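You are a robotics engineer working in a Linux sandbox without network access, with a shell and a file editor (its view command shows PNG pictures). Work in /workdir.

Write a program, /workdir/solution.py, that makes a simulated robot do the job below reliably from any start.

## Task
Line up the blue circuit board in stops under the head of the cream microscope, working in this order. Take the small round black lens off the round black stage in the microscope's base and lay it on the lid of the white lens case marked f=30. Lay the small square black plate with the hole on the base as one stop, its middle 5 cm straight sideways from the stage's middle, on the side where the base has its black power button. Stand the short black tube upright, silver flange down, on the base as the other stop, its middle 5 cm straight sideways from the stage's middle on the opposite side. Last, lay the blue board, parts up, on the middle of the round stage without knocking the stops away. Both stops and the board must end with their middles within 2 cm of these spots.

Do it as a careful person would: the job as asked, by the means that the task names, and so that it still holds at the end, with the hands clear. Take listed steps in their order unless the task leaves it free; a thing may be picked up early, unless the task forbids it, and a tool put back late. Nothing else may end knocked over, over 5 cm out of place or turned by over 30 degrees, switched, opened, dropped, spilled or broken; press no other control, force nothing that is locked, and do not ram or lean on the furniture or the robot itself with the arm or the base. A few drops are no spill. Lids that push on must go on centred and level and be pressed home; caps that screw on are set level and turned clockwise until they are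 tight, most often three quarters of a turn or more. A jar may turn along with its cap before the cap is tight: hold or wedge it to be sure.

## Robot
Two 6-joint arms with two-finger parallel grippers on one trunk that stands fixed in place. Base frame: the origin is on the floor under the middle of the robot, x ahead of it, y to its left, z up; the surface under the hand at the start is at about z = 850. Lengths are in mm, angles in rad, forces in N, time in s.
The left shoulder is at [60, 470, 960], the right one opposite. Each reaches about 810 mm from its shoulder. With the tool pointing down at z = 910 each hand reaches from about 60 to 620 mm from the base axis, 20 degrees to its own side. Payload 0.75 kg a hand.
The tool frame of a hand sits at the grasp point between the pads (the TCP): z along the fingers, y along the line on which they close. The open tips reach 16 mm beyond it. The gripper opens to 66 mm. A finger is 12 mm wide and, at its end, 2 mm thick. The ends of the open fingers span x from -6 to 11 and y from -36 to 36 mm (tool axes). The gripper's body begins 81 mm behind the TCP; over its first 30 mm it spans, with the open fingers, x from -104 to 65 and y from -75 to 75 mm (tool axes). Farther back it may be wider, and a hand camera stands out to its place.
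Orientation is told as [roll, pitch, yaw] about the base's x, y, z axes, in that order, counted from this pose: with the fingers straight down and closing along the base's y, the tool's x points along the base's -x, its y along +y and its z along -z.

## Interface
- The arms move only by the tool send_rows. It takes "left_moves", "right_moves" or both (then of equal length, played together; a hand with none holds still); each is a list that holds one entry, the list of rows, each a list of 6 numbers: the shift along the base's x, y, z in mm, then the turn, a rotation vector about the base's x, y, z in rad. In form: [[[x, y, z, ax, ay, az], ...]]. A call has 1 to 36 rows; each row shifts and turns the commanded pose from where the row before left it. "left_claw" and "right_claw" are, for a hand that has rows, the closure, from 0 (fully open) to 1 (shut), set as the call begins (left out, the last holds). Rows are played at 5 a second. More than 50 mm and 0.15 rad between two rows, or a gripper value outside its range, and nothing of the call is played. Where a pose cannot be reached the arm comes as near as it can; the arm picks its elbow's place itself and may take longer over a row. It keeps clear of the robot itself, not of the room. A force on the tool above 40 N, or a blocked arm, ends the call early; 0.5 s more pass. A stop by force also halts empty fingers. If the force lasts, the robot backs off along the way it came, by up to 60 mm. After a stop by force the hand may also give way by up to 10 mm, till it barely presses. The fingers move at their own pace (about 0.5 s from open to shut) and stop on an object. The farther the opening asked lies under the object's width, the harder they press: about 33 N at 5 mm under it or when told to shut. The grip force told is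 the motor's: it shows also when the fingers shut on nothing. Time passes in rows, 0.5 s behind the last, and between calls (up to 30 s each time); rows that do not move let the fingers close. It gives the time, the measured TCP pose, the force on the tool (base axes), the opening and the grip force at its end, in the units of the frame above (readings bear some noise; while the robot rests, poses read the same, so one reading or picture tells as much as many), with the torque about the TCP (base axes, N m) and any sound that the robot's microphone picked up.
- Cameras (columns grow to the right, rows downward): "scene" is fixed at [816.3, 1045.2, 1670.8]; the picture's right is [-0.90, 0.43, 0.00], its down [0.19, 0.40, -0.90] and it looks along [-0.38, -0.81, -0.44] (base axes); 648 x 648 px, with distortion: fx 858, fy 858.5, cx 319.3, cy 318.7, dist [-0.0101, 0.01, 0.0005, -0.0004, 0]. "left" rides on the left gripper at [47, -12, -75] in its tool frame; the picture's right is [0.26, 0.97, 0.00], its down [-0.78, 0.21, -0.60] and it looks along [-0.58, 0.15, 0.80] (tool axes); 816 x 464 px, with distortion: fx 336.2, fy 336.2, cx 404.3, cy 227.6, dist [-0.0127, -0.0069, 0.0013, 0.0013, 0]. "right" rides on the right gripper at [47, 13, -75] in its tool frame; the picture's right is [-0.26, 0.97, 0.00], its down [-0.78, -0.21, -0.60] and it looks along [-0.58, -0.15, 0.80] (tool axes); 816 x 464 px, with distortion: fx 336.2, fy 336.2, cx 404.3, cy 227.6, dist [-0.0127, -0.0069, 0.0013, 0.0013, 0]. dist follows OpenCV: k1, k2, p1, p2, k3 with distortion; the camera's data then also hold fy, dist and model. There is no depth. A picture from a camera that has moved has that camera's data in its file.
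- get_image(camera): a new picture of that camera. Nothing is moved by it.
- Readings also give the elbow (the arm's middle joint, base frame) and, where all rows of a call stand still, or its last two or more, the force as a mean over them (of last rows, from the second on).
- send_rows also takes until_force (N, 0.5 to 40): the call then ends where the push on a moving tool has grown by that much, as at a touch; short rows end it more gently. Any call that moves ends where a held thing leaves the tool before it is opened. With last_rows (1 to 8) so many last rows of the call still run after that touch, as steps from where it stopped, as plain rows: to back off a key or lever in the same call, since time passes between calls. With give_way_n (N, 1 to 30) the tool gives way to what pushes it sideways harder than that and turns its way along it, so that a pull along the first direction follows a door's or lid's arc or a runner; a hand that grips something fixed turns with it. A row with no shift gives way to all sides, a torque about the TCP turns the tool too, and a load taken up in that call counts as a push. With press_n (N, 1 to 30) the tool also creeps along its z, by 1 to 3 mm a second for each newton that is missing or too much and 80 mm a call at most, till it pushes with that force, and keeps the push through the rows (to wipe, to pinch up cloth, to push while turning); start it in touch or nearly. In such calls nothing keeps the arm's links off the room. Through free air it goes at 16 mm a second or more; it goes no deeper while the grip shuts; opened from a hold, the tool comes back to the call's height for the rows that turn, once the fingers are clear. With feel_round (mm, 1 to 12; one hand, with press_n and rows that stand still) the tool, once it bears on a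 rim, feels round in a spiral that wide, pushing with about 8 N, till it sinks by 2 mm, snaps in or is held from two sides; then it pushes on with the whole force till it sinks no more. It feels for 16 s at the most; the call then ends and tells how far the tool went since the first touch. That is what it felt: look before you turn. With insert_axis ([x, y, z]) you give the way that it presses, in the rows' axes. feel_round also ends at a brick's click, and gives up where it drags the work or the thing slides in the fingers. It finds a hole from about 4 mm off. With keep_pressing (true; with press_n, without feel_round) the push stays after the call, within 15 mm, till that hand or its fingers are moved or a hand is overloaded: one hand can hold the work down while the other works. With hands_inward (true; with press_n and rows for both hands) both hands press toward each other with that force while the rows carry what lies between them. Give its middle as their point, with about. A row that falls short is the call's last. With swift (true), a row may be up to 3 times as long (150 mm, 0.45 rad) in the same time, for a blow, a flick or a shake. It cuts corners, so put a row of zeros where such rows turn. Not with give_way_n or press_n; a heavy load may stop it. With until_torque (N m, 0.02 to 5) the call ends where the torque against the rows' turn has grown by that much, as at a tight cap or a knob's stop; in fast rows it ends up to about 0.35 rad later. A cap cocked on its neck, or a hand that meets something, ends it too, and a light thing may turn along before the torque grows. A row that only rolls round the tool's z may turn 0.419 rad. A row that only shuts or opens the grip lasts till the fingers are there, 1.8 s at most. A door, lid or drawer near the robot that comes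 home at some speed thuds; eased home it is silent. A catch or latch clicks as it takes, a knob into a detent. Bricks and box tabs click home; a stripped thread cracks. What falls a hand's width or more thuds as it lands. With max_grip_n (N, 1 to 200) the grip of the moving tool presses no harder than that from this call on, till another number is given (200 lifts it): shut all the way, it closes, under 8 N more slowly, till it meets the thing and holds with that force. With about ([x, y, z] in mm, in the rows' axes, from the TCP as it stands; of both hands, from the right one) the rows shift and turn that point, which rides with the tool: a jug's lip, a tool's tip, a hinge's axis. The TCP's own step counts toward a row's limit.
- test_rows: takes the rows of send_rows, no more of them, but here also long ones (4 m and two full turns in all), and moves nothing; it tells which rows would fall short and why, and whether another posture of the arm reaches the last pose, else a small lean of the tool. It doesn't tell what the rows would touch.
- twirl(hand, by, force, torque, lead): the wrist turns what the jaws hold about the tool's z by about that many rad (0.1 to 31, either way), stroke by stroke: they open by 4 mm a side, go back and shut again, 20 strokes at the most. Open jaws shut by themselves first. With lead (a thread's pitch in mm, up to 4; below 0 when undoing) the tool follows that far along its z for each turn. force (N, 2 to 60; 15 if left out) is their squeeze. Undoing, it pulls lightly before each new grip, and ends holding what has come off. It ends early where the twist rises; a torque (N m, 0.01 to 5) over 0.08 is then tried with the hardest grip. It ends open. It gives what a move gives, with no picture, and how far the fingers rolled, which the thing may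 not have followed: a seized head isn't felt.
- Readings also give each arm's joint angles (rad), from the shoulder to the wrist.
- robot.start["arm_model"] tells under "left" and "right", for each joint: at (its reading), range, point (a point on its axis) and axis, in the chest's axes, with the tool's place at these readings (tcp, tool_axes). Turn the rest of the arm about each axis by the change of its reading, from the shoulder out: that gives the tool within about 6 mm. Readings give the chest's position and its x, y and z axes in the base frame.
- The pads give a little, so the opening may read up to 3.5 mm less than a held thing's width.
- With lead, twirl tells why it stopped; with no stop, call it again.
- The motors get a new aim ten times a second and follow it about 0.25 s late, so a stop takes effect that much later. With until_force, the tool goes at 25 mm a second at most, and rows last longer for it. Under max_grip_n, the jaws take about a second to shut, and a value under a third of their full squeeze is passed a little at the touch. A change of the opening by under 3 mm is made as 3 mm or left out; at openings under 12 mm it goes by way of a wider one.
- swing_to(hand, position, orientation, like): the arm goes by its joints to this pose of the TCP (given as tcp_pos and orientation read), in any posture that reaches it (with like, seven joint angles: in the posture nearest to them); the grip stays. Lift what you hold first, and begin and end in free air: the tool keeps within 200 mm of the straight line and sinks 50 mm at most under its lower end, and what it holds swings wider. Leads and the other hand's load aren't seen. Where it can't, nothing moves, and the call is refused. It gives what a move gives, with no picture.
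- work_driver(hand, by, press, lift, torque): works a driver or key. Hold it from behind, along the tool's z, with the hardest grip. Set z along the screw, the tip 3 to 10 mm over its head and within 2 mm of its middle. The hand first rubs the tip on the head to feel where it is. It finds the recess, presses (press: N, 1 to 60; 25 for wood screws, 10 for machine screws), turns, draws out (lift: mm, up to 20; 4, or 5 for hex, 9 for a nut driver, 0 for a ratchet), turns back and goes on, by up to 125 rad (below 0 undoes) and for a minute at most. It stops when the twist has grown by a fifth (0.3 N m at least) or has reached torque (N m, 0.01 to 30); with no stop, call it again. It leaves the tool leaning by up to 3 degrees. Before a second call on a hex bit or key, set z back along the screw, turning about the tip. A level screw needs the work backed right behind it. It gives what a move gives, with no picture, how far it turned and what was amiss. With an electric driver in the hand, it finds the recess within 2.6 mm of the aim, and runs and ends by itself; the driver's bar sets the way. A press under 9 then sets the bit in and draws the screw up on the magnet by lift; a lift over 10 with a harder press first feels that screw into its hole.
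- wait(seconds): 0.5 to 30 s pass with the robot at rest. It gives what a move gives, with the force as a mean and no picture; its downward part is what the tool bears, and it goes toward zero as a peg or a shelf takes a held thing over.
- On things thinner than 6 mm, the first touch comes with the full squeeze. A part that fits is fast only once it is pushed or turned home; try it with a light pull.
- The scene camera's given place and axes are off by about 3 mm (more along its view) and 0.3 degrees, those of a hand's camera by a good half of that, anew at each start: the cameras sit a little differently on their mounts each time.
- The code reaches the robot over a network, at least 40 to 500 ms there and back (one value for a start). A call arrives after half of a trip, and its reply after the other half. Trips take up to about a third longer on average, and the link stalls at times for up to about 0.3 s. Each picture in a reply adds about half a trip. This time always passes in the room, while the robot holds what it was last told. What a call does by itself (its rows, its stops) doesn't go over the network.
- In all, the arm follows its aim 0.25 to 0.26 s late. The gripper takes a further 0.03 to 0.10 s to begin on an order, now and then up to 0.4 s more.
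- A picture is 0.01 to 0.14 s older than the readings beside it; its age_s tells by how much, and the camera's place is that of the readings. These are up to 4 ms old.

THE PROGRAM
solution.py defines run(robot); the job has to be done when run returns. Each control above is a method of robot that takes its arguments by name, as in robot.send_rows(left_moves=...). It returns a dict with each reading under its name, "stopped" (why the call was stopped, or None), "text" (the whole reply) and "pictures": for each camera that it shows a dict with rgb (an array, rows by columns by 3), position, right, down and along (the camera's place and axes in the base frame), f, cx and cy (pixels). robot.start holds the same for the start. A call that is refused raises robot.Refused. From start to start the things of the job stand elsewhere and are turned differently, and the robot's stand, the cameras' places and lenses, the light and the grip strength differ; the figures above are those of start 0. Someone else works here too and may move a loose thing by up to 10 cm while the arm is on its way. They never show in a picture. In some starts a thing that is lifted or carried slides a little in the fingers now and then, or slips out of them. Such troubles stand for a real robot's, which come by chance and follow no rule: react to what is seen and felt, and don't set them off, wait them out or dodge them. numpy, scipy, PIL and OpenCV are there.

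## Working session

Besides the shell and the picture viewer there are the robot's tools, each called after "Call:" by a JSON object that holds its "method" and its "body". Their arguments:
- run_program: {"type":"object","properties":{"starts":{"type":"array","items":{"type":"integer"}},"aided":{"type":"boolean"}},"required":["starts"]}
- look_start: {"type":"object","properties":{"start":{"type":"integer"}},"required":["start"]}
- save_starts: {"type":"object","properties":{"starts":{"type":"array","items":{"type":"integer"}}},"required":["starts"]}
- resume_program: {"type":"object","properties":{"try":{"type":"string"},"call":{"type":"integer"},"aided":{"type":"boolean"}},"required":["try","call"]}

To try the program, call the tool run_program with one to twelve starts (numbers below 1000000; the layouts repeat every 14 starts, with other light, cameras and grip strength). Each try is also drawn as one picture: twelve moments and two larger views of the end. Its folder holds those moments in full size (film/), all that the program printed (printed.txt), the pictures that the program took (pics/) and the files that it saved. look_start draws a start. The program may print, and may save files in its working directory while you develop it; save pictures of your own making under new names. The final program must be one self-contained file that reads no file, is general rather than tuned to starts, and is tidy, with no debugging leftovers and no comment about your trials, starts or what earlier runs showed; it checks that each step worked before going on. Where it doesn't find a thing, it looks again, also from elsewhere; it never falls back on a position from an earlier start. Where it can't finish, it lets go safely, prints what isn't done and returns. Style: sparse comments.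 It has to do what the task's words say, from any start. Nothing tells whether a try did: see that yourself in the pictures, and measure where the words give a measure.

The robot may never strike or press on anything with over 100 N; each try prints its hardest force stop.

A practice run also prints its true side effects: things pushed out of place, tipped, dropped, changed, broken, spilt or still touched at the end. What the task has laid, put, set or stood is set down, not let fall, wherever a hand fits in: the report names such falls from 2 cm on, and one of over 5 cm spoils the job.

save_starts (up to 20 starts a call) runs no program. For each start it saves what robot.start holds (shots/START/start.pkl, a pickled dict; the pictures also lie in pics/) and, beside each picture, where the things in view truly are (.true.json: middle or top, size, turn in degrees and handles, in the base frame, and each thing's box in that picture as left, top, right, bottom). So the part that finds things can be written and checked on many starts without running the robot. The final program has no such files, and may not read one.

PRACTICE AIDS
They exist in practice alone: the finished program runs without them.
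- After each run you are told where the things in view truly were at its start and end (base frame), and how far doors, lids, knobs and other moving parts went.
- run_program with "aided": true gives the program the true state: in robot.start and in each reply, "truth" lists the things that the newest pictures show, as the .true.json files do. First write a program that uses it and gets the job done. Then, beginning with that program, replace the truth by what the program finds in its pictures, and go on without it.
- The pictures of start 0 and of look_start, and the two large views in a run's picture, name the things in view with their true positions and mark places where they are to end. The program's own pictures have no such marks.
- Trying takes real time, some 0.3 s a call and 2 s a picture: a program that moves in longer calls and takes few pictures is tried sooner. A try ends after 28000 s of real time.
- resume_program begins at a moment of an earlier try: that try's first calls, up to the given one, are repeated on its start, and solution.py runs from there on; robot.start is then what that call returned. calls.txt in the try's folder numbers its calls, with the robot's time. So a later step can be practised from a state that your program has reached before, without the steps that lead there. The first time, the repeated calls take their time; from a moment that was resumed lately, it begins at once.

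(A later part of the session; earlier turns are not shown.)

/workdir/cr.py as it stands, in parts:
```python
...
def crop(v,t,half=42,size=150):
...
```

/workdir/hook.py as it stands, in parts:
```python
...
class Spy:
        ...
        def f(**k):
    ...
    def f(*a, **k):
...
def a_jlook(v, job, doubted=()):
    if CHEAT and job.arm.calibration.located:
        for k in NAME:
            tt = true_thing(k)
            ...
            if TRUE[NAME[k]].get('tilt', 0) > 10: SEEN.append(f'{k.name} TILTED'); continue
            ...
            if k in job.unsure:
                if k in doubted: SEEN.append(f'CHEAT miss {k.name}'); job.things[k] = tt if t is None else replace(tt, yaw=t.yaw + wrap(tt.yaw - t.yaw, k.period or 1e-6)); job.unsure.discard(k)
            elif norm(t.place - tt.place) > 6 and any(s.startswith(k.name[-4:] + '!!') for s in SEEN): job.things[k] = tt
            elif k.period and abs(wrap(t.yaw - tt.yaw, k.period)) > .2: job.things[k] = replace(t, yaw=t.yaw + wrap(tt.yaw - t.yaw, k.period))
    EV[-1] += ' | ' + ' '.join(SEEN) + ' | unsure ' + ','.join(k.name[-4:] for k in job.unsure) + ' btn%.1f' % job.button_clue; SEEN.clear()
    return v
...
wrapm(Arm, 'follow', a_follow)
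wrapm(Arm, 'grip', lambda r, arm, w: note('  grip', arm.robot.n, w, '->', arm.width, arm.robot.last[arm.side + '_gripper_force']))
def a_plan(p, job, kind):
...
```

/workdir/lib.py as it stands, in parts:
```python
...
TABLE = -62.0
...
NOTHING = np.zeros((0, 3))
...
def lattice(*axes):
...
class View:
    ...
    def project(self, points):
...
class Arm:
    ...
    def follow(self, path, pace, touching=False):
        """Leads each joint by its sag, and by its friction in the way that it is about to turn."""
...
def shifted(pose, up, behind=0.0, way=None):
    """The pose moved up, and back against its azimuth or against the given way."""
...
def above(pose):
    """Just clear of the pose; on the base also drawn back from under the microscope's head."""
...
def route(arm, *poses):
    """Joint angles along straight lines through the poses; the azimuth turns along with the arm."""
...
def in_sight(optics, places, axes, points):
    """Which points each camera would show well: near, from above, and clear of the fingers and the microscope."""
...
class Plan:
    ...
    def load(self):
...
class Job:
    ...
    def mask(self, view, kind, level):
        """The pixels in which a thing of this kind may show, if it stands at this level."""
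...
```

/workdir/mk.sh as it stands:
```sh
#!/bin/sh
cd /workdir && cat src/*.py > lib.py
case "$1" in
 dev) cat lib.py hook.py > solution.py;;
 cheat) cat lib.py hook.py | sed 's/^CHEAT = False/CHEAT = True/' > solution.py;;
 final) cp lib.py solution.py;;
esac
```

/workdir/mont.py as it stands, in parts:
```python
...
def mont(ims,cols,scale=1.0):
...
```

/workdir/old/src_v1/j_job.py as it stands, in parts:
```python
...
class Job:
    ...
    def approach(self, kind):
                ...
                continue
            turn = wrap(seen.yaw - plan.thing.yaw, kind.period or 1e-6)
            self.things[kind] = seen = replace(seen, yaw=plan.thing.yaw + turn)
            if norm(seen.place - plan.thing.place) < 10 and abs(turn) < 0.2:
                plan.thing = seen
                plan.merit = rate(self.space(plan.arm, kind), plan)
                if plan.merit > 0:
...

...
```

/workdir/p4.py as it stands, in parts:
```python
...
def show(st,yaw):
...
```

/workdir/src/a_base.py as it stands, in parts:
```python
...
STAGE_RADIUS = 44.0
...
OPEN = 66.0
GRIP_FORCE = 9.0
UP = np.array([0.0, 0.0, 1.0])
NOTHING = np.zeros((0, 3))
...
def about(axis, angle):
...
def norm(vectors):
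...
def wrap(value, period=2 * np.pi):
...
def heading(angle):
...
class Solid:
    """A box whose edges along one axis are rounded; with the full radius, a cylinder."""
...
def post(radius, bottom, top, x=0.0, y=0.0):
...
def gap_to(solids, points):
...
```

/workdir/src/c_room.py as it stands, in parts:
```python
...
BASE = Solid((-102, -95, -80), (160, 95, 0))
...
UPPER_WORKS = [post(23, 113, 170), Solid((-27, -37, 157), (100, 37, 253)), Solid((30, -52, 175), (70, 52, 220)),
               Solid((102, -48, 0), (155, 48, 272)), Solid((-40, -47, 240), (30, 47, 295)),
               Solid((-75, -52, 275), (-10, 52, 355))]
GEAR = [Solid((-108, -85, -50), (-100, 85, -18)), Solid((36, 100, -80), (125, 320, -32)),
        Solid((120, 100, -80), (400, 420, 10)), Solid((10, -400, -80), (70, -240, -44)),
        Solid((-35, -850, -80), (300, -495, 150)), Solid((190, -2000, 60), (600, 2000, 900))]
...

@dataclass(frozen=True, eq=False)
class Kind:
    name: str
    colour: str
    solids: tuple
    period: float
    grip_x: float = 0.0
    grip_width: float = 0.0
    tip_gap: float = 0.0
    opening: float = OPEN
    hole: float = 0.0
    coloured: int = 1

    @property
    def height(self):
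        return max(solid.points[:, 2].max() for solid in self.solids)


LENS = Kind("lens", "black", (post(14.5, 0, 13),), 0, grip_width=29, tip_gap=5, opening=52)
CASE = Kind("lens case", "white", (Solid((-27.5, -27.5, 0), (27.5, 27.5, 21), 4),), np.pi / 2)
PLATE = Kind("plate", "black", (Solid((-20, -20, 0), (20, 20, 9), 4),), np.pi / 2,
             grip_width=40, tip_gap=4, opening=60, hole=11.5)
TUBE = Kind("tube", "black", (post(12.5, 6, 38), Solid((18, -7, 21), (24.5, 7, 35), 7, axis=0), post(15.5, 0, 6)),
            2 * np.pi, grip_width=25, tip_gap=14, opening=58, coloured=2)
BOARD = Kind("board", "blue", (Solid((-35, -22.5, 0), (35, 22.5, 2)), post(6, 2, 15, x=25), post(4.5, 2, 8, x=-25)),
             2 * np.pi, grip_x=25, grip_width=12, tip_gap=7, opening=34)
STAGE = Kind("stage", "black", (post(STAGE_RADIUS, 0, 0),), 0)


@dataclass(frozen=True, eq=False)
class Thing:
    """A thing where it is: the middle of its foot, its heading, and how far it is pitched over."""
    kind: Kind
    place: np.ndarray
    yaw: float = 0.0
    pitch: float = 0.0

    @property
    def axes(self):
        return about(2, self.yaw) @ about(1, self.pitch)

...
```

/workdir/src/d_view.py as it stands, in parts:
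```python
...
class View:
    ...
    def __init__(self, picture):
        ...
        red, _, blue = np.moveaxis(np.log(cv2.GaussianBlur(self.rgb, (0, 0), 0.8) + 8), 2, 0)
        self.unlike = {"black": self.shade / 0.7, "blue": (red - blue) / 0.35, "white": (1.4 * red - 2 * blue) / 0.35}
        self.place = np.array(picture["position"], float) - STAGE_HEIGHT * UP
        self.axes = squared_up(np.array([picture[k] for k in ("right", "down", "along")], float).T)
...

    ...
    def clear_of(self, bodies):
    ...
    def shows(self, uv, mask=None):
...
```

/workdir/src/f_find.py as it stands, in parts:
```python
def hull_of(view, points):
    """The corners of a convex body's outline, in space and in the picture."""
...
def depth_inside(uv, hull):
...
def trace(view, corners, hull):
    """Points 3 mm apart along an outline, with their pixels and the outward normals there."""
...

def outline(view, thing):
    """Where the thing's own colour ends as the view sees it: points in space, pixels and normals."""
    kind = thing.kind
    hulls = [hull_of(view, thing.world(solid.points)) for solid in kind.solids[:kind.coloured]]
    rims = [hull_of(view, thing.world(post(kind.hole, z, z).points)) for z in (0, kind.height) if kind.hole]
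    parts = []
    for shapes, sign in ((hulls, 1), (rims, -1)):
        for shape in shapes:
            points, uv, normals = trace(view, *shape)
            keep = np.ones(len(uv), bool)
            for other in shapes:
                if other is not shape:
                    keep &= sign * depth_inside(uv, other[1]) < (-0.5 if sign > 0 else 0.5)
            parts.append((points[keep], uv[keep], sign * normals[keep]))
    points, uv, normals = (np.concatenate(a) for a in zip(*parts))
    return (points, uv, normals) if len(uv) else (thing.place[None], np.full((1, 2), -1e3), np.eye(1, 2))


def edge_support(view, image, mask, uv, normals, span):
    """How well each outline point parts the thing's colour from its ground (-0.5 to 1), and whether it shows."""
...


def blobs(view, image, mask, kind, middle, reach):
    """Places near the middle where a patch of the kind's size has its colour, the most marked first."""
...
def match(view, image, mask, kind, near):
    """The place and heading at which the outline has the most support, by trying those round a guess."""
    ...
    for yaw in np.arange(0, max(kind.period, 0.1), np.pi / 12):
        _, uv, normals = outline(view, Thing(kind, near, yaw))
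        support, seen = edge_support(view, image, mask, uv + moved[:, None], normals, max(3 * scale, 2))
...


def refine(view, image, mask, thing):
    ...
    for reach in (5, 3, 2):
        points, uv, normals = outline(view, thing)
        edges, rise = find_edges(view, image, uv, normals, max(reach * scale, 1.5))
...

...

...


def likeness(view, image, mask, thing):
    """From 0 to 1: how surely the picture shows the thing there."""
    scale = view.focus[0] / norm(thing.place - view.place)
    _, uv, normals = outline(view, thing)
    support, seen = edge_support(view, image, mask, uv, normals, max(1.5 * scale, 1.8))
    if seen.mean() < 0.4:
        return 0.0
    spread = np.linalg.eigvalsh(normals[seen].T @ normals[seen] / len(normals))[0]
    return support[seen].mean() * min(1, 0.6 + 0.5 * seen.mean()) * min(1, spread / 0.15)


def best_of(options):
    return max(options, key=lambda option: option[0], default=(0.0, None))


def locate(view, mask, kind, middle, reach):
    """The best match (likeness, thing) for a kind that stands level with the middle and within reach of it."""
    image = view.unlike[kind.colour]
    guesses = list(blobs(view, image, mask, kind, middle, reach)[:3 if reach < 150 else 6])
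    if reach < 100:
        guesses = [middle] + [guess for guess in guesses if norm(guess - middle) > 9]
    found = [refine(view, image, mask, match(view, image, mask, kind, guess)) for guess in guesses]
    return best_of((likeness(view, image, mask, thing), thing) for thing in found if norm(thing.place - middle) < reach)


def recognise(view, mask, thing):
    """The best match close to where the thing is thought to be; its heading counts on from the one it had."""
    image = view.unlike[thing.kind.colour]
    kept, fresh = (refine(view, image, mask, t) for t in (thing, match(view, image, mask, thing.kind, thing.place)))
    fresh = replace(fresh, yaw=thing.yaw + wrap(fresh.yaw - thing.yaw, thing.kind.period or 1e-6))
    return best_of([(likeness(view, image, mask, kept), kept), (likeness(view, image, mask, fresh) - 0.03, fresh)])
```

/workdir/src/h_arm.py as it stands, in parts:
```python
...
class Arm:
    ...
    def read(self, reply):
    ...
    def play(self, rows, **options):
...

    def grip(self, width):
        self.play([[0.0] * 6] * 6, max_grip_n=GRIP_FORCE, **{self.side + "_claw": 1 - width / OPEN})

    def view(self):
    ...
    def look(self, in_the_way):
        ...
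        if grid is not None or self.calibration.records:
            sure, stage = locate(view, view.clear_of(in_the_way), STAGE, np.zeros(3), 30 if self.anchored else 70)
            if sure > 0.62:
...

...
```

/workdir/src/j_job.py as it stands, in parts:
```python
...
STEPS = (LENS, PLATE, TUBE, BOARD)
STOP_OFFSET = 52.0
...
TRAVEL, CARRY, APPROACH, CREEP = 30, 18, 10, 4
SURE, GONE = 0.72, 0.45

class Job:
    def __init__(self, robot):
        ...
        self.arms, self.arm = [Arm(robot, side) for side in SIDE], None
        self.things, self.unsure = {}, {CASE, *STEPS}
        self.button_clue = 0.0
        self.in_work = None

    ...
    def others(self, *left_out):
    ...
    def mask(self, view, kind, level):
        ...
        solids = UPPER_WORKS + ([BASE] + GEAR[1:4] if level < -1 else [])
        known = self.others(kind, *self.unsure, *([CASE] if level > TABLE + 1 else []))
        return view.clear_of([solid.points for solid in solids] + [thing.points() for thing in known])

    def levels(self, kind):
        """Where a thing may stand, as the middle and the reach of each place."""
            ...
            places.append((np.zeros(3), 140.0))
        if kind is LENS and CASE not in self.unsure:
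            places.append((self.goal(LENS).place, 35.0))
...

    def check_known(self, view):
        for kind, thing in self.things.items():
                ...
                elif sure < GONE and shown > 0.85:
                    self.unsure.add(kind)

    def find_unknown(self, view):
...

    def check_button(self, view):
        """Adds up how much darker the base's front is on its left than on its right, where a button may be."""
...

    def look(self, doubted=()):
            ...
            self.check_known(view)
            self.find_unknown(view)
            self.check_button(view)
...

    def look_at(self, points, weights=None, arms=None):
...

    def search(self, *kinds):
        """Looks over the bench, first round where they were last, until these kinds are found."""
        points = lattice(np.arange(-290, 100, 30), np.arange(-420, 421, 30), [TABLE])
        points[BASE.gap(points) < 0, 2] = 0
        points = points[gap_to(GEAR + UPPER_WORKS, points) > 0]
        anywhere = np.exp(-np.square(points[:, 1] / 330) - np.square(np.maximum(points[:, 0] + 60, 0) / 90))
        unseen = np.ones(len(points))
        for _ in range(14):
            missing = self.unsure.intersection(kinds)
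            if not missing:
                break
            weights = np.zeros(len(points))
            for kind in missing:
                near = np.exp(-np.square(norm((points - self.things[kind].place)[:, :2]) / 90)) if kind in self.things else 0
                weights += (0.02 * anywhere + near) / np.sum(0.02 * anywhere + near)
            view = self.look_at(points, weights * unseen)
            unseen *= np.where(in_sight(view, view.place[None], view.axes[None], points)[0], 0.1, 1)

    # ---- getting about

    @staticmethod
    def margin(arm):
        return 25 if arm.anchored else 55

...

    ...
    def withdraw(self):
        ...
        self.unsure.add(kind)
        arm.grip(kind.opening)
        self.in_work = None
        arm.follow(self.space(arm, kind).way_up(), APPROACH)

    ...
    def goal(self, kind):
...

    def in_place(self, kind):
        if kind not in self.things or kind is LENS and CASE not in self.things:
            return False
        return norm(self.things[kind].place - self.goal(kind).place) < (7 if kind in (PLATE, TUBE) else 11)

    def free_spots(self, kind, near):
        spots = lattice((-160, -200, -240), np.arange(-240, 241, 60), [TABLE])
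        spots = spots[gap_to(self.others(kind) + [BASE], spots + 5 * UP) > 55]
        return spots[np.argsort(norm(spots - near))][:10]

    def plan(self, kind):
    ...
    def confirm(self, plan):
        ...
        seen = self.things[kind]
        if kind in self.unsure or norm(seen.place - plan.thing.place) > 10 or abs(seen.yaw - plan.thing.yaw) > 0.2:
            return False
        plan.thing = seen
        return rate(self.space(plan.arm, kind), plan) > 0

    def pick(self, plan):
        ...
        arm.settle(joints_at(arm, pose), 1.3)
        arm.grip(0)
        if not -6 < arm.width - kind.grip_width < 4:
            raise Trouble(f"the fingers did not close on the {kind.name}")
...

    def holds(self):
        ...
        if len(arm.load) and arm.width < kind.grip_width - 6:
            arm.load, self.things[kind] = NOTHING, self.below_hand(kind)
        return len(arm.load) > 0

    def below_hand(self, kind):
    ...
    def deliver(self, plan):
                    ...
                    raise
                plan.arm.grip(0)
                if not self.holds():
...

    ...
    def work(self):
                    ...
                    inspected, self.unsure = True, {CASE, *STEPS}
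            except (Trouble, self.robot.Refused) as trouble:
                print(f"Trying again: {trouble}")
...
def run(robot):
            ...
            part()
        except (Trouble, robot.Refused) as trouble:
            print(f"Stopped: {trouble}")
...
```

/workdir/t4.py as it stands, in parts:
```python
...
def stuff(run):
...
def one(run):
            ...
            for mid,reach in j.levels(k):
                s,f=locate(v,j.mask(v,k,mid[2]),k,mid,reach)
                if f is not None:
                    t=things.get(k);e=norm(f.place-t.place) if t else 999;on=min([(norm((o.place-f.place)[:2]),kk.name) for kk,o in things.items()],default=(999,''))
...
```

```bash
cd /workdir && export OMP_NUM_THREADS=1 OPENBLAS_NUM_THREADS=1; python3 - <<'EOF'
import re
p='src/c_room.py';s=open(p).read()
a=s.index('@dataclass(frozen=True, eq=False)\nclass Kind')
s=s[:a]+'''@dataclass(frozen=True, eq=False)
class Kind:
    """The first solid is the body. Knobs have its colour too; what shows within all outlines of a window has not."""
    name: str
    colour: str
    solids: tuple
    period: float
    knobs: tuple = ()
    windows: tuple = ()
    glossy_below: float = -1.0
    grip_x: float = 0.0
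    grip_width: float = 0.0
    tip_gap: float = 0.0
    opening: float = OPEN
    squeeze: float = 200.0

    @property
    def height(self):
        return max(solid.points[:, 2].max() for solid in self.solids)


SCREW = Solid((18, -7, 21), (24.5, 7, 35), 7, axis=0)
CAN, SOCKET = post(6, 2, 15, x=25), post(4, 2, 8, x=-25)
CHIPS = [Solid((-12, 0, 2), (-1, 8, 3.6))] + [Solid((x - 1.5, -15, 2), (x + 1.5, -9, 3.3)) for x in (-11, -1, 9)]

LENS = Kind("lens", "black", (post(14.5, 0, 13),), 0, windows=((post(12, 13, 13), post(11.5, 6, 6)),),
            grip_width=29, tip_gap=5, opening=52)
CASE = Kind("lens case", "white", (Solid((-27.5, -27.5, 0), (27.5, 27.5, 21), 4),), np.pi / 2)
PLATE = Kind("plate", "black", (Solid((-20, -20, 0), (20, 20, 9), 4),), np.pi / 2,
             windows=((post(11.5, 0, 0), post(11.5, 9, 9)),), grip_width=40, tip_gap=4, opening=60)
TUBE = Kind("tube", "black", (post(12.5, 6, 38), SCREW, post(15.5, 0, 6)), 2 * np.pi, knobs=(SCREW,), glossy_below=14,
            grip_width=25, tip_gap=14, opening=58)
BOARD = Kind("board", "blue", (Solid((-35, -22.5, 0), (35, 22.5, 2)), CAN, SOCKET), 2 * np.pi,
             windows=tuple((part,) for part in (post(6, 14.5, 14.5, x=25), SOCKET, *CHIPS)),
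             grip_x=25, grip_width=12, tip_gap=7, opening=34, squeeze=11)
STAGE = Kind("stage", "black", (post(STAGE_RADIUS, 0, 0),), 0)


@dataclass(frozen=True, eq=False)
class Thing:
    """A thing where it is: the middle of its foot and its heading."""
    kind: Kind
    place: np.ndarray
    yaw: float = 0.0

    @property
    def axes(self):
        return about(2, self.yaw)

    def world(self, points):
        return np.asarray(points) @ self.axes.T + self.place

    def points(self):
        return self.world(np.vstack([solid.points for solid in self.kind.solids]))

    def gap(self, points):
        return gap_to(self.kind.solids, (points - self.place) @ self.axes)

'''
open(p,'w').write(s)
p='src/a_base.py';s=open(p).read().replace('GRIP_FORCE = 9.0\n','');open(p,'w').write(s)
p='src/d_view.py';s=open(p).read()
s=s.replace('''        self.unlike = {"black": self.shade / 0.7, "blue": (red - blue) / 0.35, "white": (1.4 * red - 2 * blue) / 0.35}
''','''        self.unlike = {"black": self.shade / 0.55, "blue": (red - blue) / 0.3,
                       "white": (1.4 * red - 2 * blue + 4 * np.maximum(blue - red, 0)) / 0.3}
''')
open(p,'w').write(s)
p='src/f_find.py';s=open(p).read()
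a=s.index('def outline');b=s.index('def edge_support')
s=s[:a]+'''def outline(view, thing):
    """Where the thing's own colour ends in the view: points in space, pixels, normals, and which are of details."""
    kind, parts = thing.kind, []
    for solids, sign in [((kind.solids[0], *kind.knobs), 1)] + [(window, -1) for window in kind.windows]:
        shapes = [hull_of(view, thing.world(solid.points)) for solid in solids]
        for shape in shapes:
            points, uv, normals = trace(view, *shape)
            keep = points[:, 2] > thing.place[2] + kind.glossy_below
            for other in shapes:
                if other is not shape:
                    keep &= sign * depth_inside(uv, other[1]) < -0.5 * sign
            parts.append((points[keep], uv[keep], sign * normals[keep], np.full(keep.sum(), len(parts) > 0)))
    whole = [np.concatenate(a) for a in zip(*parts)]
    return whole if len(whole[0]) else (thing.place[None], np.full((1, 2), -1e3), np.eye(1, 2), np.zeros(1, bool))


'''+s[b:]
s=s.replace("_, uv, normals = outline(view, Thing(kind, near, yaw))","_, uv, normals, _ = outline(view, Thing(kind, near, yaw))")
s=s.replace("points, uv, normals = outline(view, thing)","points, uv, normals, _ = outline(view, thing)")
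a=s.index('def likeness')
s=s[:a]+'''def likeness(view, image, mask, thing):
    """From 0 to 1: how surely the picture shows the thing there, both its body and its details."""
    scale = view.focus[0] / norm(thing.place - view.place)
    _, uv, normals, detail = outline(view, thing)
    support, seen = edge_support(view, image, mask, uv, normals, max(1.3 * scale, 1.8))
    if seen.mean() < 0.35 or (seen & ~detail).sum() < 6:
        return 0.0
    body = support[seen & ~detail].mean()
    details = (support[detail].sum() + 3 * 0.7 * body) / (seen[detail].sum() + 3) if thing.kind.knobs + thing.kind.windows else body
    spread = np.linalg.eigvalsh(normals[seen].T @ normals[seen] / len(normals))[0]
    return (0.7 * min(body, details) + 0.3 * max(body, details)) * min(1, 0.65 + 0.5 * seen.mean(), spread / 0.12)


def best_of(options):
    return max(options, key=lambda option: option[0], default=(0.0, None))


def fit(view, mask, kind, near):
    """The best match (likeness, thing) close to a guessed place."""
    image = view.unlike[kind.colour]
    options = [refine(view, image, mask, match(view, image, mask, kind, near))]
    if kind.period > np.pi:
        turned = (replace(options[0], yaw=options[0].yaw + k * np.pi / 8) for k in range(2, 15))
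        options.append(refine(view, image, mask, best_of((likeness(view, image, mask, t), t) for t in turned)[1]))
    return best_of((likeness(view, image, mask, thing), thing) for thing in options)


def locate(view, mask, kind, middle, reach):
    """The matches (likeness, thing) for a kind that stands level with the middle and within reach of it."""
    guesses = list(blobs(view, view.unlike[kind.colour], mask, kind, middle, reach)[:3 if reach < 150 else 6])
    if reach < 100:
        guesses = [middle] + [guess for guess in guesses if norm(guess - middle) > 9]
    return [found for found in (fit(view, mask, kind, guess) for guess in guesses) if norm(found[1].place - middle) < reach]


def recognise(view, mask, thing):
    """The best match close to where the thing is thought to be; its heading counts on from the one it had."""
    image = view.unlike[thing.kind.colour]
    kept, (sure, fresh) = refine(view, image, mask, thing), fit(view, mask, thing.kind, thing.place)
    fresh = replace(fresh, yaw=thing.yaw + wrap(fresh.yaw - thing.yaw, thing.kind.period or 1e-6))
    return best_of([(likeness(view, image, mask, kept), kept), (sure - 0.05, fresh)])
'''
open(p,'w').write(s)
p='src/h_arm.py';s=open(p).read()
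s=s.replace("sure, stage = locate(view, view.clear_of(in_the_way), STAGE, np.zeros(3), 30 if self.anchored else 70)","sure, stage = best_of(locate(view, view.clear_of(in_the_way), STAGE, np.zeros(3), 30 if self.anchored else 70))")
s=s.replace('''    def grip(self, width):
        self.play([[0.0] * 6] * 6, max_grip_n=GRIP_FORCE,''','''    def grip(self, width, squeeze=200):
        self.play([[0.0] * 6] * 6, max_grip_n=squeeze,''')
open(p,'w').write(s)
p='t4.py';s=open(p).read()
s=s.replace("s,f=locate(v,j.mask(v,k,mid[2]),k,mid,reach)\n                if f is not None:","for s,f in locate(v,j.mask(v,k,mid[2]),k,mid,reach):\n                  if mid[2]!=0 or BASE.gap(f.place)<1:").replace("                for s,f in","                for s,f in")
open(p,'w').write(s)
EOF
./mk.sh final; time python3 t4.py '009*,010*'
```

```text
lens 112 true pct [0.71, 0.75, 0.83, 0.97] partly [0.46, 0.58, 0.91] err>4: 2 yaw>10: 0 | found 93 badyaw 0 false>SURE 9
   low: 10_9#4:0.71 10_9#5:0.73 10_2#5:0.75 10_9#7:0.75 10_8#2:0.78
   false: 10_11#24:0.98[-227  152  -62]lens 10_11#24:0.98[-227  152  -62]lens 10_3#8:0.98[-39 170 -62]lens case 10_11#0:0.98[11 -5  0]lens 10_11#0:0.98[11 -5  0]lens
lens case 36 true pct [0.46, 0.57, 0.65, 1.0] partly [0.39, 0.59, 0.87] err>4: 4 yaw>10: 0 | found 26 badyaw 0 false>SURE 2
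   low: 10_6#20:0.46 09_1#19:0.62 10_2#24:0.62 10_12#9:0.62 10_4#2:0.68
   false: 09_7#4:0.76[ -61 -145  -62]board 10_9#32:0.73[-181  352  -62] 10_9#8:0.69[-38 330 -62] 09_7#8:0.68[ -45 -141  -62]board 10_6#8:0.65[-154  110  -62]lens case
plate 128 true pct [0.51, 0.67, 0.78, 0.91] partly [0.69, 0.83, 0.93] err>4: 1 yaw>10: 0 | found 93 badyaw 0 false>SURE 1
   low: 09_10#7:0.51 09_10#5:0.51 10_2#10:0.63 10_3#10:0.70 10_3#14:0.71
   false: 10_11#0:0.95[-165   12  -62]plate 10_6#20:0.63[ 20 -91   0] 09_10#2:0.56[ -26 -143  -62]tube 09_1#16:0.55[-233  254  -62]lens 10_8#20:0.54[ 3 22  0]plate
tube 93 true pct [0.63, 0.73, 0.81, 0.92] partly [0.15, 0.6, 0.86] err>4: 1 yaw>10: 3 | found 68 badyaw 5 false>SURE 5
   low: 10_4#0:0.63 10_11#4:0.72 10_2#23:0.73 10_2#19:0.74 09_7#17:0.75
   false: 10_9#32:0.78[-118  184  -62]lens 10_2#0:0.75[-76 126 -62]plate 10_6#26:0.72[-31  59   0]plate 10_11#2:0.72[-16 -15   0]lens 10_11#2:0.72[-16 -15   0]lens
board 65 true pct [0.35, 0.47, 0.76, 0.99] partly [0.2, 0.4, 0.84] err>4: 0 yaw>10: 0 | found 49 badyaw 0 false>SURE 0
   low: 09_1#1:0.35 09_7#21:0.43 09_0#3:0.56 09_10#30:0.67 10_12#5:0.68
   false: 10_9#34:0.42[-42  -1   0] 09_7#28:0.38[-160  448  -62] 10_6#24:0.37[-165  109  -62]lens case 09_0#20:0.36[-28 210 -62]lens 10_11#10:0.35[-169   33  -62]plate
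real	2m45.947s
user	4m49.693s
sys	0m1.631s
```

```bash
cd /workdir && export OMP_NUM_THREADS=1 OPENBLAS_NUM_THREADS=1; cat > sh.py <<'EOF'
"""sh.py KIND:run#idx[@x,y,z] ... crops with the outline coloured by support"""
from cr import *
import re
ims=[];cache={}
for a in sys.argv[1:]:
    k,rn,st,idx,at=re.match(r'(\w+):(\d+)_(\d+)#(\d+)@?(.*)',a).groups();k=globals()[k];run=f'runs/{int(rn):03d}_start{st}'
    if run not in cache: cache={run:list(stuff(run))}
    i,r,v,j=cache[run][int(idx)]
    if at:
        p=np.array(eval(at),float);j.unsure={LENS,PLATE,TUBE,BOARD,CASE};m=j.mask(v,k,p[2]);s,f=fit(v,m,k,p)
    else: t=j.things[k];m=j.mask(v,k,t.place[2]);s,f=recognise(v,m,t)
    N=240;half=55;c=v.project(f.world([0,0,k.height/2]));sc=half*v.focus[0]/((f.place-v.place)@v.axes[:,2])
    im=gam(crop(v,f,half,N),.7).copy();_,uv,n,d=outline(v,f);su,seen=edge_support(v,v.unlike[k.colour],m,uv,n,max(1.3*v.focus[0]/norm(f.place-v.place),1.8))
    for u,x,y in zip(uv,su,seen): cv2.circle(im,tuple(np.round(((u-c+sc)*N/2/sc)*8).astype(int)),9,(0,int(255*max(x,0)),int(255*(1-max(x,0)))) if y else (255,0,0),-1,cv2.LINE_AA,3)
    cv2.putText(im,f'{a[:18]} {s:.2f} d{norm(f.place-v.place):.0f}',(2,12),0,.42,(0,255,255),1);ims.append(im)
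cv2.imwrite('v/a.png',mont(ims,6,1))
EOF
python3 - <<'EOF'
import pickle
O=pickle.load(open('v/t4.pkl','rb'))
for o in O:
    if o[0]=='true' and ((o[7]>4 or abs(o[8])>10) and o[4]>.55 or o[4]<.55): print(o[1][1:].replace('start',''),o[2],o[3],'s%.2f sh%.2f d%.0f e%.1f y%.0f'%o[4:],end=' | ')
print()
for o in O:
    if o[0]=='found' and abs(o[8])>12 and o[4]>.72: print(o[1][1:].replace('start',''),o[2],o[3],round(o[4],2),round(o[8]),end=' | ')
EOF
python3 sh.py BOARD:9_1#1 BOARD:9_7#21 BOARD:9_0#3 BOARD:9_10#30 BOARD:10_12#5 PLATE:9_10#7 PLATE:10_2#10 TUBE:10_4#0 TUBE:10_11#4 TUBE:10_2#23 CASE:10_6#20 CASE:9_1#19 CASE:10_12#9 CASE:10_4#2 CASE:9_7#4@-61,-145,-62 CASE:10_9#32@-181,352,-62 CASE:10_9#8@-38,330,-62 TUBE:10_9#32@-118,184,-62 TUBE:10_2#0@-76,126,-62 TUBE:10_6#26@-31,59,0 TUBE:10_11#2@-16,-15,0 LENS:10_9#4 LENS:10_2#5 LENS:10_8#2
```

```text
09_0 19 lens s0.50 sh0.75 d304 e2.3 y0 | 09_1 1 board s0.35 sh1.00 d395 e0.8 y0 | 09_1 14 lens case s0.81 sh0.60 d376 e4.5 y-2 | 09_10 5 plate s0.51 sh1.00 d398 e1.9 y-3 | 09_10 7 plate s0.51 sh1.00 d365 e1.3 y-2 | 09_10 30 tube s0.37 sh0.51 d307 e7.8 y146 | 09_7 21 board s0.43 sh1.00 d250 e1.0 y0 | 10_11 0 lens s0.93 sh1.00 d238 e12.7 y-0 | 10_11 0 plate s0.90 sh1.00 d257 e12.6 y0 | 10_11 4 tube s0.72 sh1.00 d273 e6.7 y12 | 10_11 16 lens case s0.81 sh0.56 d378 e4.3 y-1 | 10_11 17 lens case s0.85 sh0.58 d357 e4.6 y-1 | 10_12 6 tube s0.38 sh0.60 d297 e17.6 y-172 | 10_12 15 board s0.37 sh0.63 d184 e1.1 y0 | 10_2 14 lens case s0.60 sh0.52 d286 e8.6 y-0 | 10_2 17 lens case s0.68 sh0.68 d368 e4.6 y1 | 10_2 19 lens s0.46 sh0.67 d371 e1.6 y0 | 10_2 23 lens case s0.54 sh0.82 d321 e4.2 y0 | 10_2 25 tube s0.79 sh0.80 d294 e0.3 y12 | 10_4 0 tube s0.63 sh0.91 d316 e4.8 y-95 | 10_4 1 board s0.37 sh0.64 d364 e1.9 y1 | 10_4 17 board s0.20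 sh0.65 d246 e0.7 y0 | 10_6 20 lens case s0.46 sh1.00 d305 e6.7 y2 | 10_6 22 tube s0.87 sh0.67 d277 e0.7 y-151 | 10_9 0 board s0.44 sh0.65 d255 e0.7 y0 | 10_9 2 board s0.47 sh0.77 d341 e0.8 y0 | 10_9 4 lens s0.71 sh1.00 d227 e18.2 y0 | 10_9 5 lens s0.73 sh1.00 d317 e14.2 y0 | 10_9 5 lens case s0.92 sh0.53 d353 e13.9 y-1 | 10_9 21 lens case s0.39 sh0.63 d322 e0.5 y5 | 10_9 32 tube s0.15 sh0.62 d262 e2.8 y-38 | 
10_12 22 tube 0.75 -58 | 10_13 2 tube 0.84 12 | 10_13 4 tube 0.89 -108 | 10_3 32 tube 0.74 -137 | 10_6 22 tube 0.92 -151 | 
```

View /workdir/v/a.png

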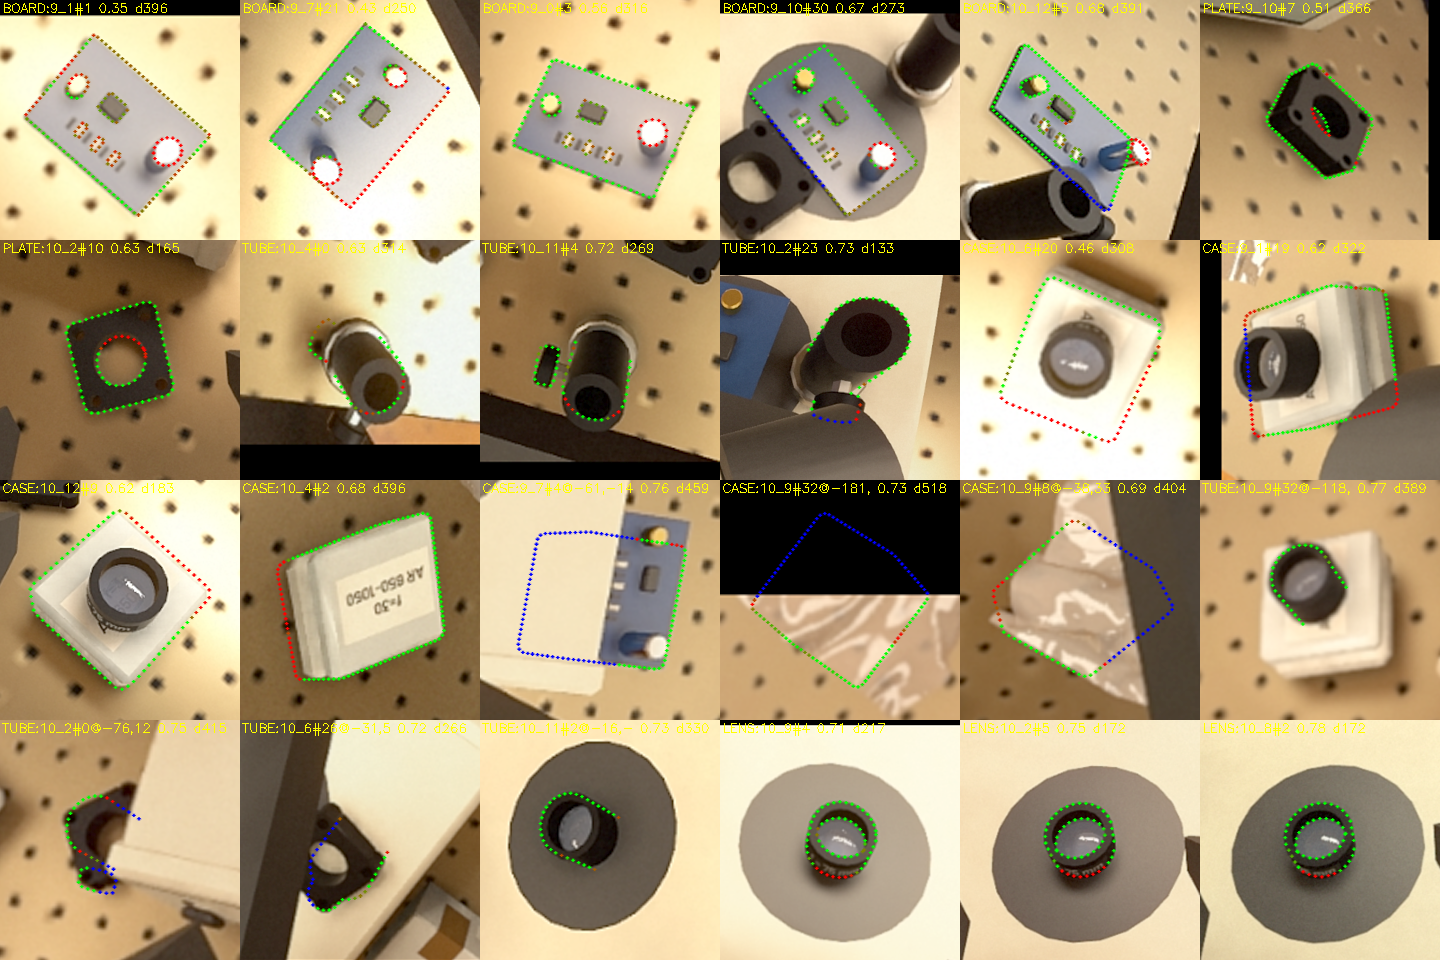

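```bash
cd /workdir && export OMP_NUM_THREADS=1 OPENBLAS_NUM_THREADS=1; python3 - <<'EOF'
def sub(p,*pairs):
    s=open(p).read()
    for a,b in pairs:
        assert a in s,(p,a)
        s=s.replace(a,b)
    open(p,'w').write(s)
def between(p,a,b,new):
    s=open(p).read();i=s.index(a);j=s.index(b,i);open(p,'w').write(s[:i]+new+s[j:])
sub('src/d_view.py',('''        self.unlike = {"black": self.shade / 0.55, "blue": (red - blue) / 0.3,
''','''        glare = np.maximum(self.shade - np.log(205), 0)
        self.unlike = {"black": self.shade / 0.55, "blue": (red - blue + glare) / 0.27,
'''))
sub('src/f_find.py',("(support[detail].sum() + 3 * 0.7 * body) / (seen[detail].sum() + 3) if thing.kind.knobs + thing.kind.windows else body",
 "(support[detail].sum() + body) / (seen[detail].sum() + 2) if thing.kind.knobs + thing.kind.windows else body"))
sub('src/c_room.py',("grip_width=29, tip_gap=5, opening=52)","grip_width=29, tip_gap=5, opening=52, squeeze=15)"),("grip_width=40, tip_gap=4, opening=60)","grip_width=40, tip_gap=4, opening=60, squeeze=15)"))
J='src/j_job.py'
sub(J,("SURE, GONE = 0.72, 0.45","SURE, LIKELY, GONE = 0.72, 0.52, 0.4"),
 ("        self.things, self.unsure = {}, {CASE, *STEPS}\n","        self.things, self.unsure, self.lost = {}, {CASE, *STEPS}, {CASE, *STEPS}\n"),
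 ("known = self.others(kind, *self.unsure,","known = self.others(kind, *self.lost,"),
 ("if kind is LENS and CASE not in self.unsure:","if kind is LENS and CASE not in self.lost:"),
 ("        self.unsure.add(kind)\n        arm.grip(kind.opening)","        self.unsure.add(kind)\n        arm.grip(kind.opening)"),
 ("        arm.grip(0)\n        if not -6","        arm.grip(0, kind.squeeze)\n        if not -6"),
 ("plan.arm.grip(0)","plan.arm.grip(0, kind.squeeze)"),
 ("            arm.load, self.things[kind] = NOTHING, self.below_hand(kind)\n","            arm.load, self.things[kind] = NOTHING, self.below_hand(kind)\n            self.lose(kind)\n"),
 ("""        arm.grip(kind.opening)
        arm.follow(route(arm, pose, above(pose), self.space""","""        arm.grip(kind.grip_width + 7)
        arm.follow(route(arm, pose, shifted(pose, 4)), CREEP)
        arm.grip(kind.opening)
        arm.follow(route(arm, shifted(pose, 4), above(pose), self.space"""),
 ("except (Trouble, self.robot.Refused) as trouble","except (Trouble, ValueError, self.robot.Refused) as trouble"),
 ("except (Trouble, robot.Refused) as trouble","except (Trouble, ValueError, robot.Refused) as trouble"),
)
between(J,"    def check_known","    def check_button",'''    def in_view(self, view, thing, least):
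        """The mask for a thing, if it is near and that share of its outline would show."""
        mask = self.mask(view, thing.kind, thing.place[2])
        shown = view.shows(outline(view, thing)[1], mask).mean()
        return mask if shown > least and norm(thing.place - view.place) < 390 else None

    def check_known(self, view):
        for kind, thing in self.things.items():
            mask = self.in_view(view, thing, 0.45)
            if mask is None or kind in self.lost:
                continue
            sure, seen = recognise(view, mask, thing)
            still = norm(seen.place - thing.place) < 6 and abs(seen.yaw - thing.yaw) < 0.2
            if sure > (LIKELY if still else SURE):
                if kind in self.unsure or not still or sure > SURE and norm(thing.place - view.place) < 260:
                    self.note(seen)
            elif kind in self.unsure or sure < GONE and self.in_view(view, thing, 0.85) is not None:
                self.lose(kind)

    def find_lost(self, view):
        for kinds in ((CASE, BOARD), (LENS, PLATE, TUBE)):
            found = [option for kind in kinds if kind in self.lost for middle, reach in self.levels(kind)
                     for option in locate(view, self.mask(view, kind, middle[2]), kind, middle, reach)]
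            for sure, thing in sorted(found, key=lambda option: -option[0]):
                supported = thing.place[2] < -1 or BASE.gap(thing.place) < 1
                if sure > SURE and thing.kind in self.lost and supported:
                    mask = self.in_view(view, thing, 0.7)
                    if mask is not None and likeness(view, view.unlike[thing.kind.colour], mask, thing) > SURE:
                        self.note(thing)

    def note(self, thing):
        self.things[thing.kind] = thing
        self.unsure.discard(thing.kind)
        self.lost.discard(thing.kind)

    def lose(self, kind):
        self.unsure.add(kind)
        self.lost.add(kind)

''')
sub(J,("self.find_unknown(view)","self.find_lost(view)"))
between(J,"    def search","    # ---- getting about",'''    def search(self, *kinds):
        """Looks for those of these kinds that are in doubt: where they should be, then farther and farther away."""
        points = lattice(np.arange(-290, 100, 30), np.arange(-420, 421, 30), [TABLE])
        points[BASE.gap(points) < 0, 2] = 0
        points = points[gap_to(GEAR + UPPER_WORKS, points) > 0]
        anywhere = np.exp(-np.square(points[:, 1] / 330) - np.square(np.maximum(points[:, 0] + 60, 0) / 90))
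        unseen = np.ones(len(points))
        for n in range(16):
            missing = self.unsure.intersection(kinds)
            if not missing:
                break
            if n == 5:
                self.lost |= missing
            weights = np.zeros(len(points))
            for kind in missing:
                far = norm((points - self.things[kind].place)[:, :2]) if kind in self.things else np.inf
                chance = (0.02 * anywhere + np.exp(-np.square(far / 90))) * unseen if kind in self.lost else 0.5 ** (far / 8)
                weights += chance / chance.sum()
            view = self.look_at(points, weights)
            unseen *= np.where(in_sight(view, view.place[None], view.axes[None], points)[0], 0.15, 1)

''')
between(J,"    def in_place","    def free_spots",'''    def in_place(self, kind):
        """Whether it was last seen at its goal; a stop also has to leave room for the board."""
        if kind not in self.things or self.lost & {kind, CASE if kind is LENS else kind}:
            return False
        place = self.things[kind].place
        return norm(place - self.goal(kind).place) < 12 and (kind in (LENS, BOARD) or abs(place[1]) > STOP_OFFSET - 6)

''')
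sub(J,("        if kind in self.unsure or norm(seen.place - plan.thing.place) > 10 or abs(seen.yaw - plan.thing.yaw) > 0.2:\n            return False\n        plan.thing = seen\n",
"        turn = wrap(seen.yaw - plan.thing.yaw, kind.period or 1e-6)\n        if kind in self.unsure or norm(seen.place - plan.thing.place) > 10 or abs(turn) > 0.2:\n            return False\n        plan.thing = replace(seen, yaw=plan.thing.yaw + turn)\n"))
s=open('hook.py').read().replace("job.unsure.discard(k)","job.unsure.discard(k); job.lost.discard(k)").replace("','.join(k.name[-4:] for k in job.unsure)","','.join(k.name[-4:] + '?' * (k in job.lost) for k in job.unsure)").replace("lambda r, arm, w: note('  grip'","lambda r, arm, w, *a: note('  grip'")
open('hook.py','w').write(s)
EOF
./mk.sh dev; cat fake.py
```

```text
"""kinematic stand-in: flow, planner and recovery without perception"""
import sys,time,io,contextlib,traceback
import lib
from lib import *
from dev import load
from t3 import truth
np.set_printoptions(precision=1,suppress=True,linewidth=200)
class Refused(Exception):pass
class Fake:
    Refused=Refused
    def __init__(s,n,seed,pm,ps,pf):
        d,T=load(n);s.start=d;s.S=np.array(T['microscope stage']['top']);s.T=truth(T,s.S);s.rng=np.random.default_rng(seed);s.ev=[];s.n=0;s.t=0
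        s.pose={c:(np.array(d[c+'_tcp_pos']),Rotation.from_euler('xyz',d[c+'_orientation']).as_matrix()@np.diag([-1,1,-1])) for c in SIDE}
        s.w={c:66. for c in SIDE};s.held=None;s.ps,s.pf=ps,pf;s.worst=(99,'');s.order=[]
        s.tomove={k for k in s.T if s.rng.random()<pm}
    def free(s,k,p0,r):
        for _ in range(300):
            p=p0+s.rng.uniform(.3,1)*r*heading(s.rng.uniform(0,7));p[2]=0
            g=BASE.gap(p-5*UP);size=max(norm(Thing(k,np.zeros(3)).points()[:,:2]))
            if -size*.8<BASE.gap(p*[1,1,0]+[0,0,-40])<size+2 :continue
            p[2]=0 if g<0 else TABLE
            if r>60 and abs(p[2]-p0[2])>1:continue
            if p[0]<-285 or p[0]>70 or gap_to(GEAR+[t for kk,t in s.T.items() if kk is not k],p+5*UP)<size+3:continue
            return Thing(k,p,s.T[k].yaw+s.rng.normal(0,.3))
    def reply(s,stop=None):
        o={'stopped':stop,'pictures':s.start['pictures']}
        for c,(p,R) in s.pose.items():
            o[c+'_tcp_pos']=p;o[c+'_orientation']=Rotation.from_matrix(R@np.diag([-1,1,-1])).as_euler('xyz');o[c+'_grip_width']=s.w[c]
        return o
    def get_image(s,camera):return s.reply()
    def send_rows(s,**k):
        s.n+=1;c='left' if 'left_moves' in k else 'right';rows=np.array(k[c+'_moves'][0]);s.t+=len(rows)*.2+.8
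        assert np.isfinite(rows).all() and len(rows)<=36 and norm(rows[:,:3]).max()<=50 and norm(rows[:,3:]).max()<=.15
        p,R=s.pose[c]
        if c+'_claw' in k:
            w=66*(1-k[c+'_claw'])
            if s.held and w>s.w[c]:
                kk=s.held[0];t=s.T[kk];s.held=None;s.order.append(kk.name[-4:]+c[0]);lv=min((TABLE,0,TABLE+21),key=lambda z:abs(z-t.place[2]))
                if abs(lv-t.place[2])>5:s.ev.append(f'FALL {kk.name} {t.place}')
                s.T[kk]=replace(t,place=np.r_[t.place[:2],lv])
            elif w==0 and not s.held:
                for kk,t in s.T.items():
                    if kk.grip_width and norm((t.world([kk.grip_x,0,0])-(p-s.S+R@PAD))[:2])<6:s.held=kk,(t.place-p+s.S)@R,t.yaw-np.arctan2(R[0,1],-R[1,1])
            s.w[c]=s.held[0].grip_width-1 if s.held else w
        stop_at=s.rng.integers(len(rows)) if s.rng.random()<s.pf else -1
        for i,r in enumerate(rows):
            p,R=p+r[:3],rotation(r[3:])@R;s.pose[c]=p,R;q=inverse(SHOULDER[c],p,R)
            if not(np.all(q>LOWEST) and np.all(q<HIGHEST)):s.ev.append(f'LIMIT {s.n} {q}')
            b=hand_balls(c,s.w[c]);P=p-s.S+b[:,:3]@R.T
            for nm,ob in [('works',UPPER_WORKS+GEAR)]+[(kk.name,[t]) for kk,t in s.T.items() if not(s.held and s.held[0] is kk) and not(s.w[c]<kk.opening+1 and kk.grip_width and norm(t.place-p+s.S)<60) and not(kk is CASE and norm(t.place-p+s.S)<60)]:
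                s.worst=min(s.worst,((gap_to(ob,P)-b[:,3]).min(),f'{nm}@{s.n}'))
            if s.held:
                kk,off,dy=s.held;s.T[kk]=Thing(kk,p-s.S+R@off,np.arctan2(R[0,1],-R[1,1])+dy)
                if norm(r[:3])>5 and s.rng.random()<s.ps and (t:=s.free(kk,s.T[kk].place,40)):
                    s.T[kk]=t;s.held=None;s.w[c]=0;s.ev.append(f'slip {kk.name} {t.place}');return s.reply('left the tool')
            for kk in list(s.tomove):
                if 120<norm(s.T[kk].place-p+s.S)<170 and s.job.target is kk or (kk is CASE and s.held and norm(s.T[kk].place-p+s.S)<200):
                    s.tomove.discard(kk)
                    if t:=s.free(kk,s.T[kk].place,100):s.T[kk]=t;s.ev.append(f'moved {kk.name} {t.place} {np.degrees(wrap(t.yaw)):.0f}')
            if i==stop_at:s.ev.append(f'stop{s.n}');return s.reply('force')
        return s.reply()
def flook(job,doubted=()):
    a=job.arm;R=job.robot;R.t+=1;R.looks+=1;v=a.optics;v.place,v.axes=a.calibration.camera(a.reading);job.unsure.update(doubted)
    a.calibration.records+=[(0,0,0)]
    for k,t in R.T.items():
        if R.held and R.held[0] is k:continue
        vis=lambda t:v.shows(outline(v,t)[1],v.clear_of([u.points for u in UPPER_WORKS]+[BASE.points]*int(t.place[2]<-1))).mean()
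        if vis(t)>.55 and norm(t.place-v.place)<450:
            o=job.things.get(k);job.note(t if o is None else replace(t,yaw=o.yaw+wrap(t.yaw-o.yaw,k.period or 1e-6)))
        elif k in job.things and vis(job.things[k])>.85 and norm(job.things[k].place-t.place)>15:job.unsure.add(k)
    return v
Job.look=flook
Job.find_stage=lambda j:np.r_[j.robot.S[:2],0]
Slack.expect=lambda s,q,w:np.zeros(6)
_p=Job.plan
def plan(j,k):
    j.robot.job=j;j.target=k;p=_p(j,k);j.robot.merits.append(round(p.merit));return p
Job.plan=plan;Job.target=None
def one(n,seed,pm=0,ps=0,pf=0):
    R=Fake(n,seed,pm,ps,pf);R.looks=0;R.merits=[];R.job=Job;out=io.StringIO();t0=time.time()
    with contextlib.redirect_stdout(out):
        try:run(R)
        except Exception:print(' '.join(traceback.format_exc().split())[-260:])
    T=R.T;ok=norm(T[LENS].place-T[CASE].place-21*UP)<11 and norm(T[PLATE].place-[0,50,0])<10 and norm(T[TUBE].place+[0,50,0])<10 and norm(T[BOARD].place)<12
    return ok,R,out.getvalue(),time.time()-t0
if __name__=='__main__':
    a,b=map(int,sys.argv[1:3]);pr=[float(x) for x in sys.argv[3:6]];quiet=len(sys.argv)>6;good=0
    for seed in range(a,b):
        ok,R,out,dt=one(seed%14,seed,*pr);good+=ok
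        odd=R.worst[0]<1 or any(e[:4] in('FALL','LIMI') for e in R.ev)
        if not(quiet and ok and not odd):
            L=[l for l in out.split('\n') if l and 'lens is on' not in l and 'was stopped' not in l and 'Not done' not in l]
            print(seed,seed%14,'ok' if ok else 'FAIL',f't{R.t:.0f} looks{R.looks} cpu{dt:.0f} gap{R.worst[0]:.1f} {R.worst[1]}',R.merits[:9],' '.join(R.order),R.ev[:5],list(dict.fromkeys(L))[:8])
    print(good,'of',b-a)
```

```bash
cd /workdir && export OMP_NUM_THREADS=1 OPENBLAS_NUM_THREADS=1; sed -i 's/>15:job.unsure.add(k)/>15:job.lose(k)/' fake.py && python3 fake.py 0 4 0 0 0 && ./mk.sh dev
```

```text
0 0 ok t234 looks27 cpu5 gap12.6 works@33 [8, 9, 12, 9] lensr later tuber oardr [] []
1 1 ok t232 looks25 cpu4 gap4.8 works@26 [8, 3, 12, 9] lensr later tuber oardr [] []
2 2 ok t276 looks28 cpu8 gap12.3 works@16 [8, 12, 12, 11] lensr later tuber oardr [] []
3 3 ok t248 looks26 cpu5 gap5.1 plate@15 [3, 9, 12, 9] lensr later tuber oardr [] []
4 of 4
```

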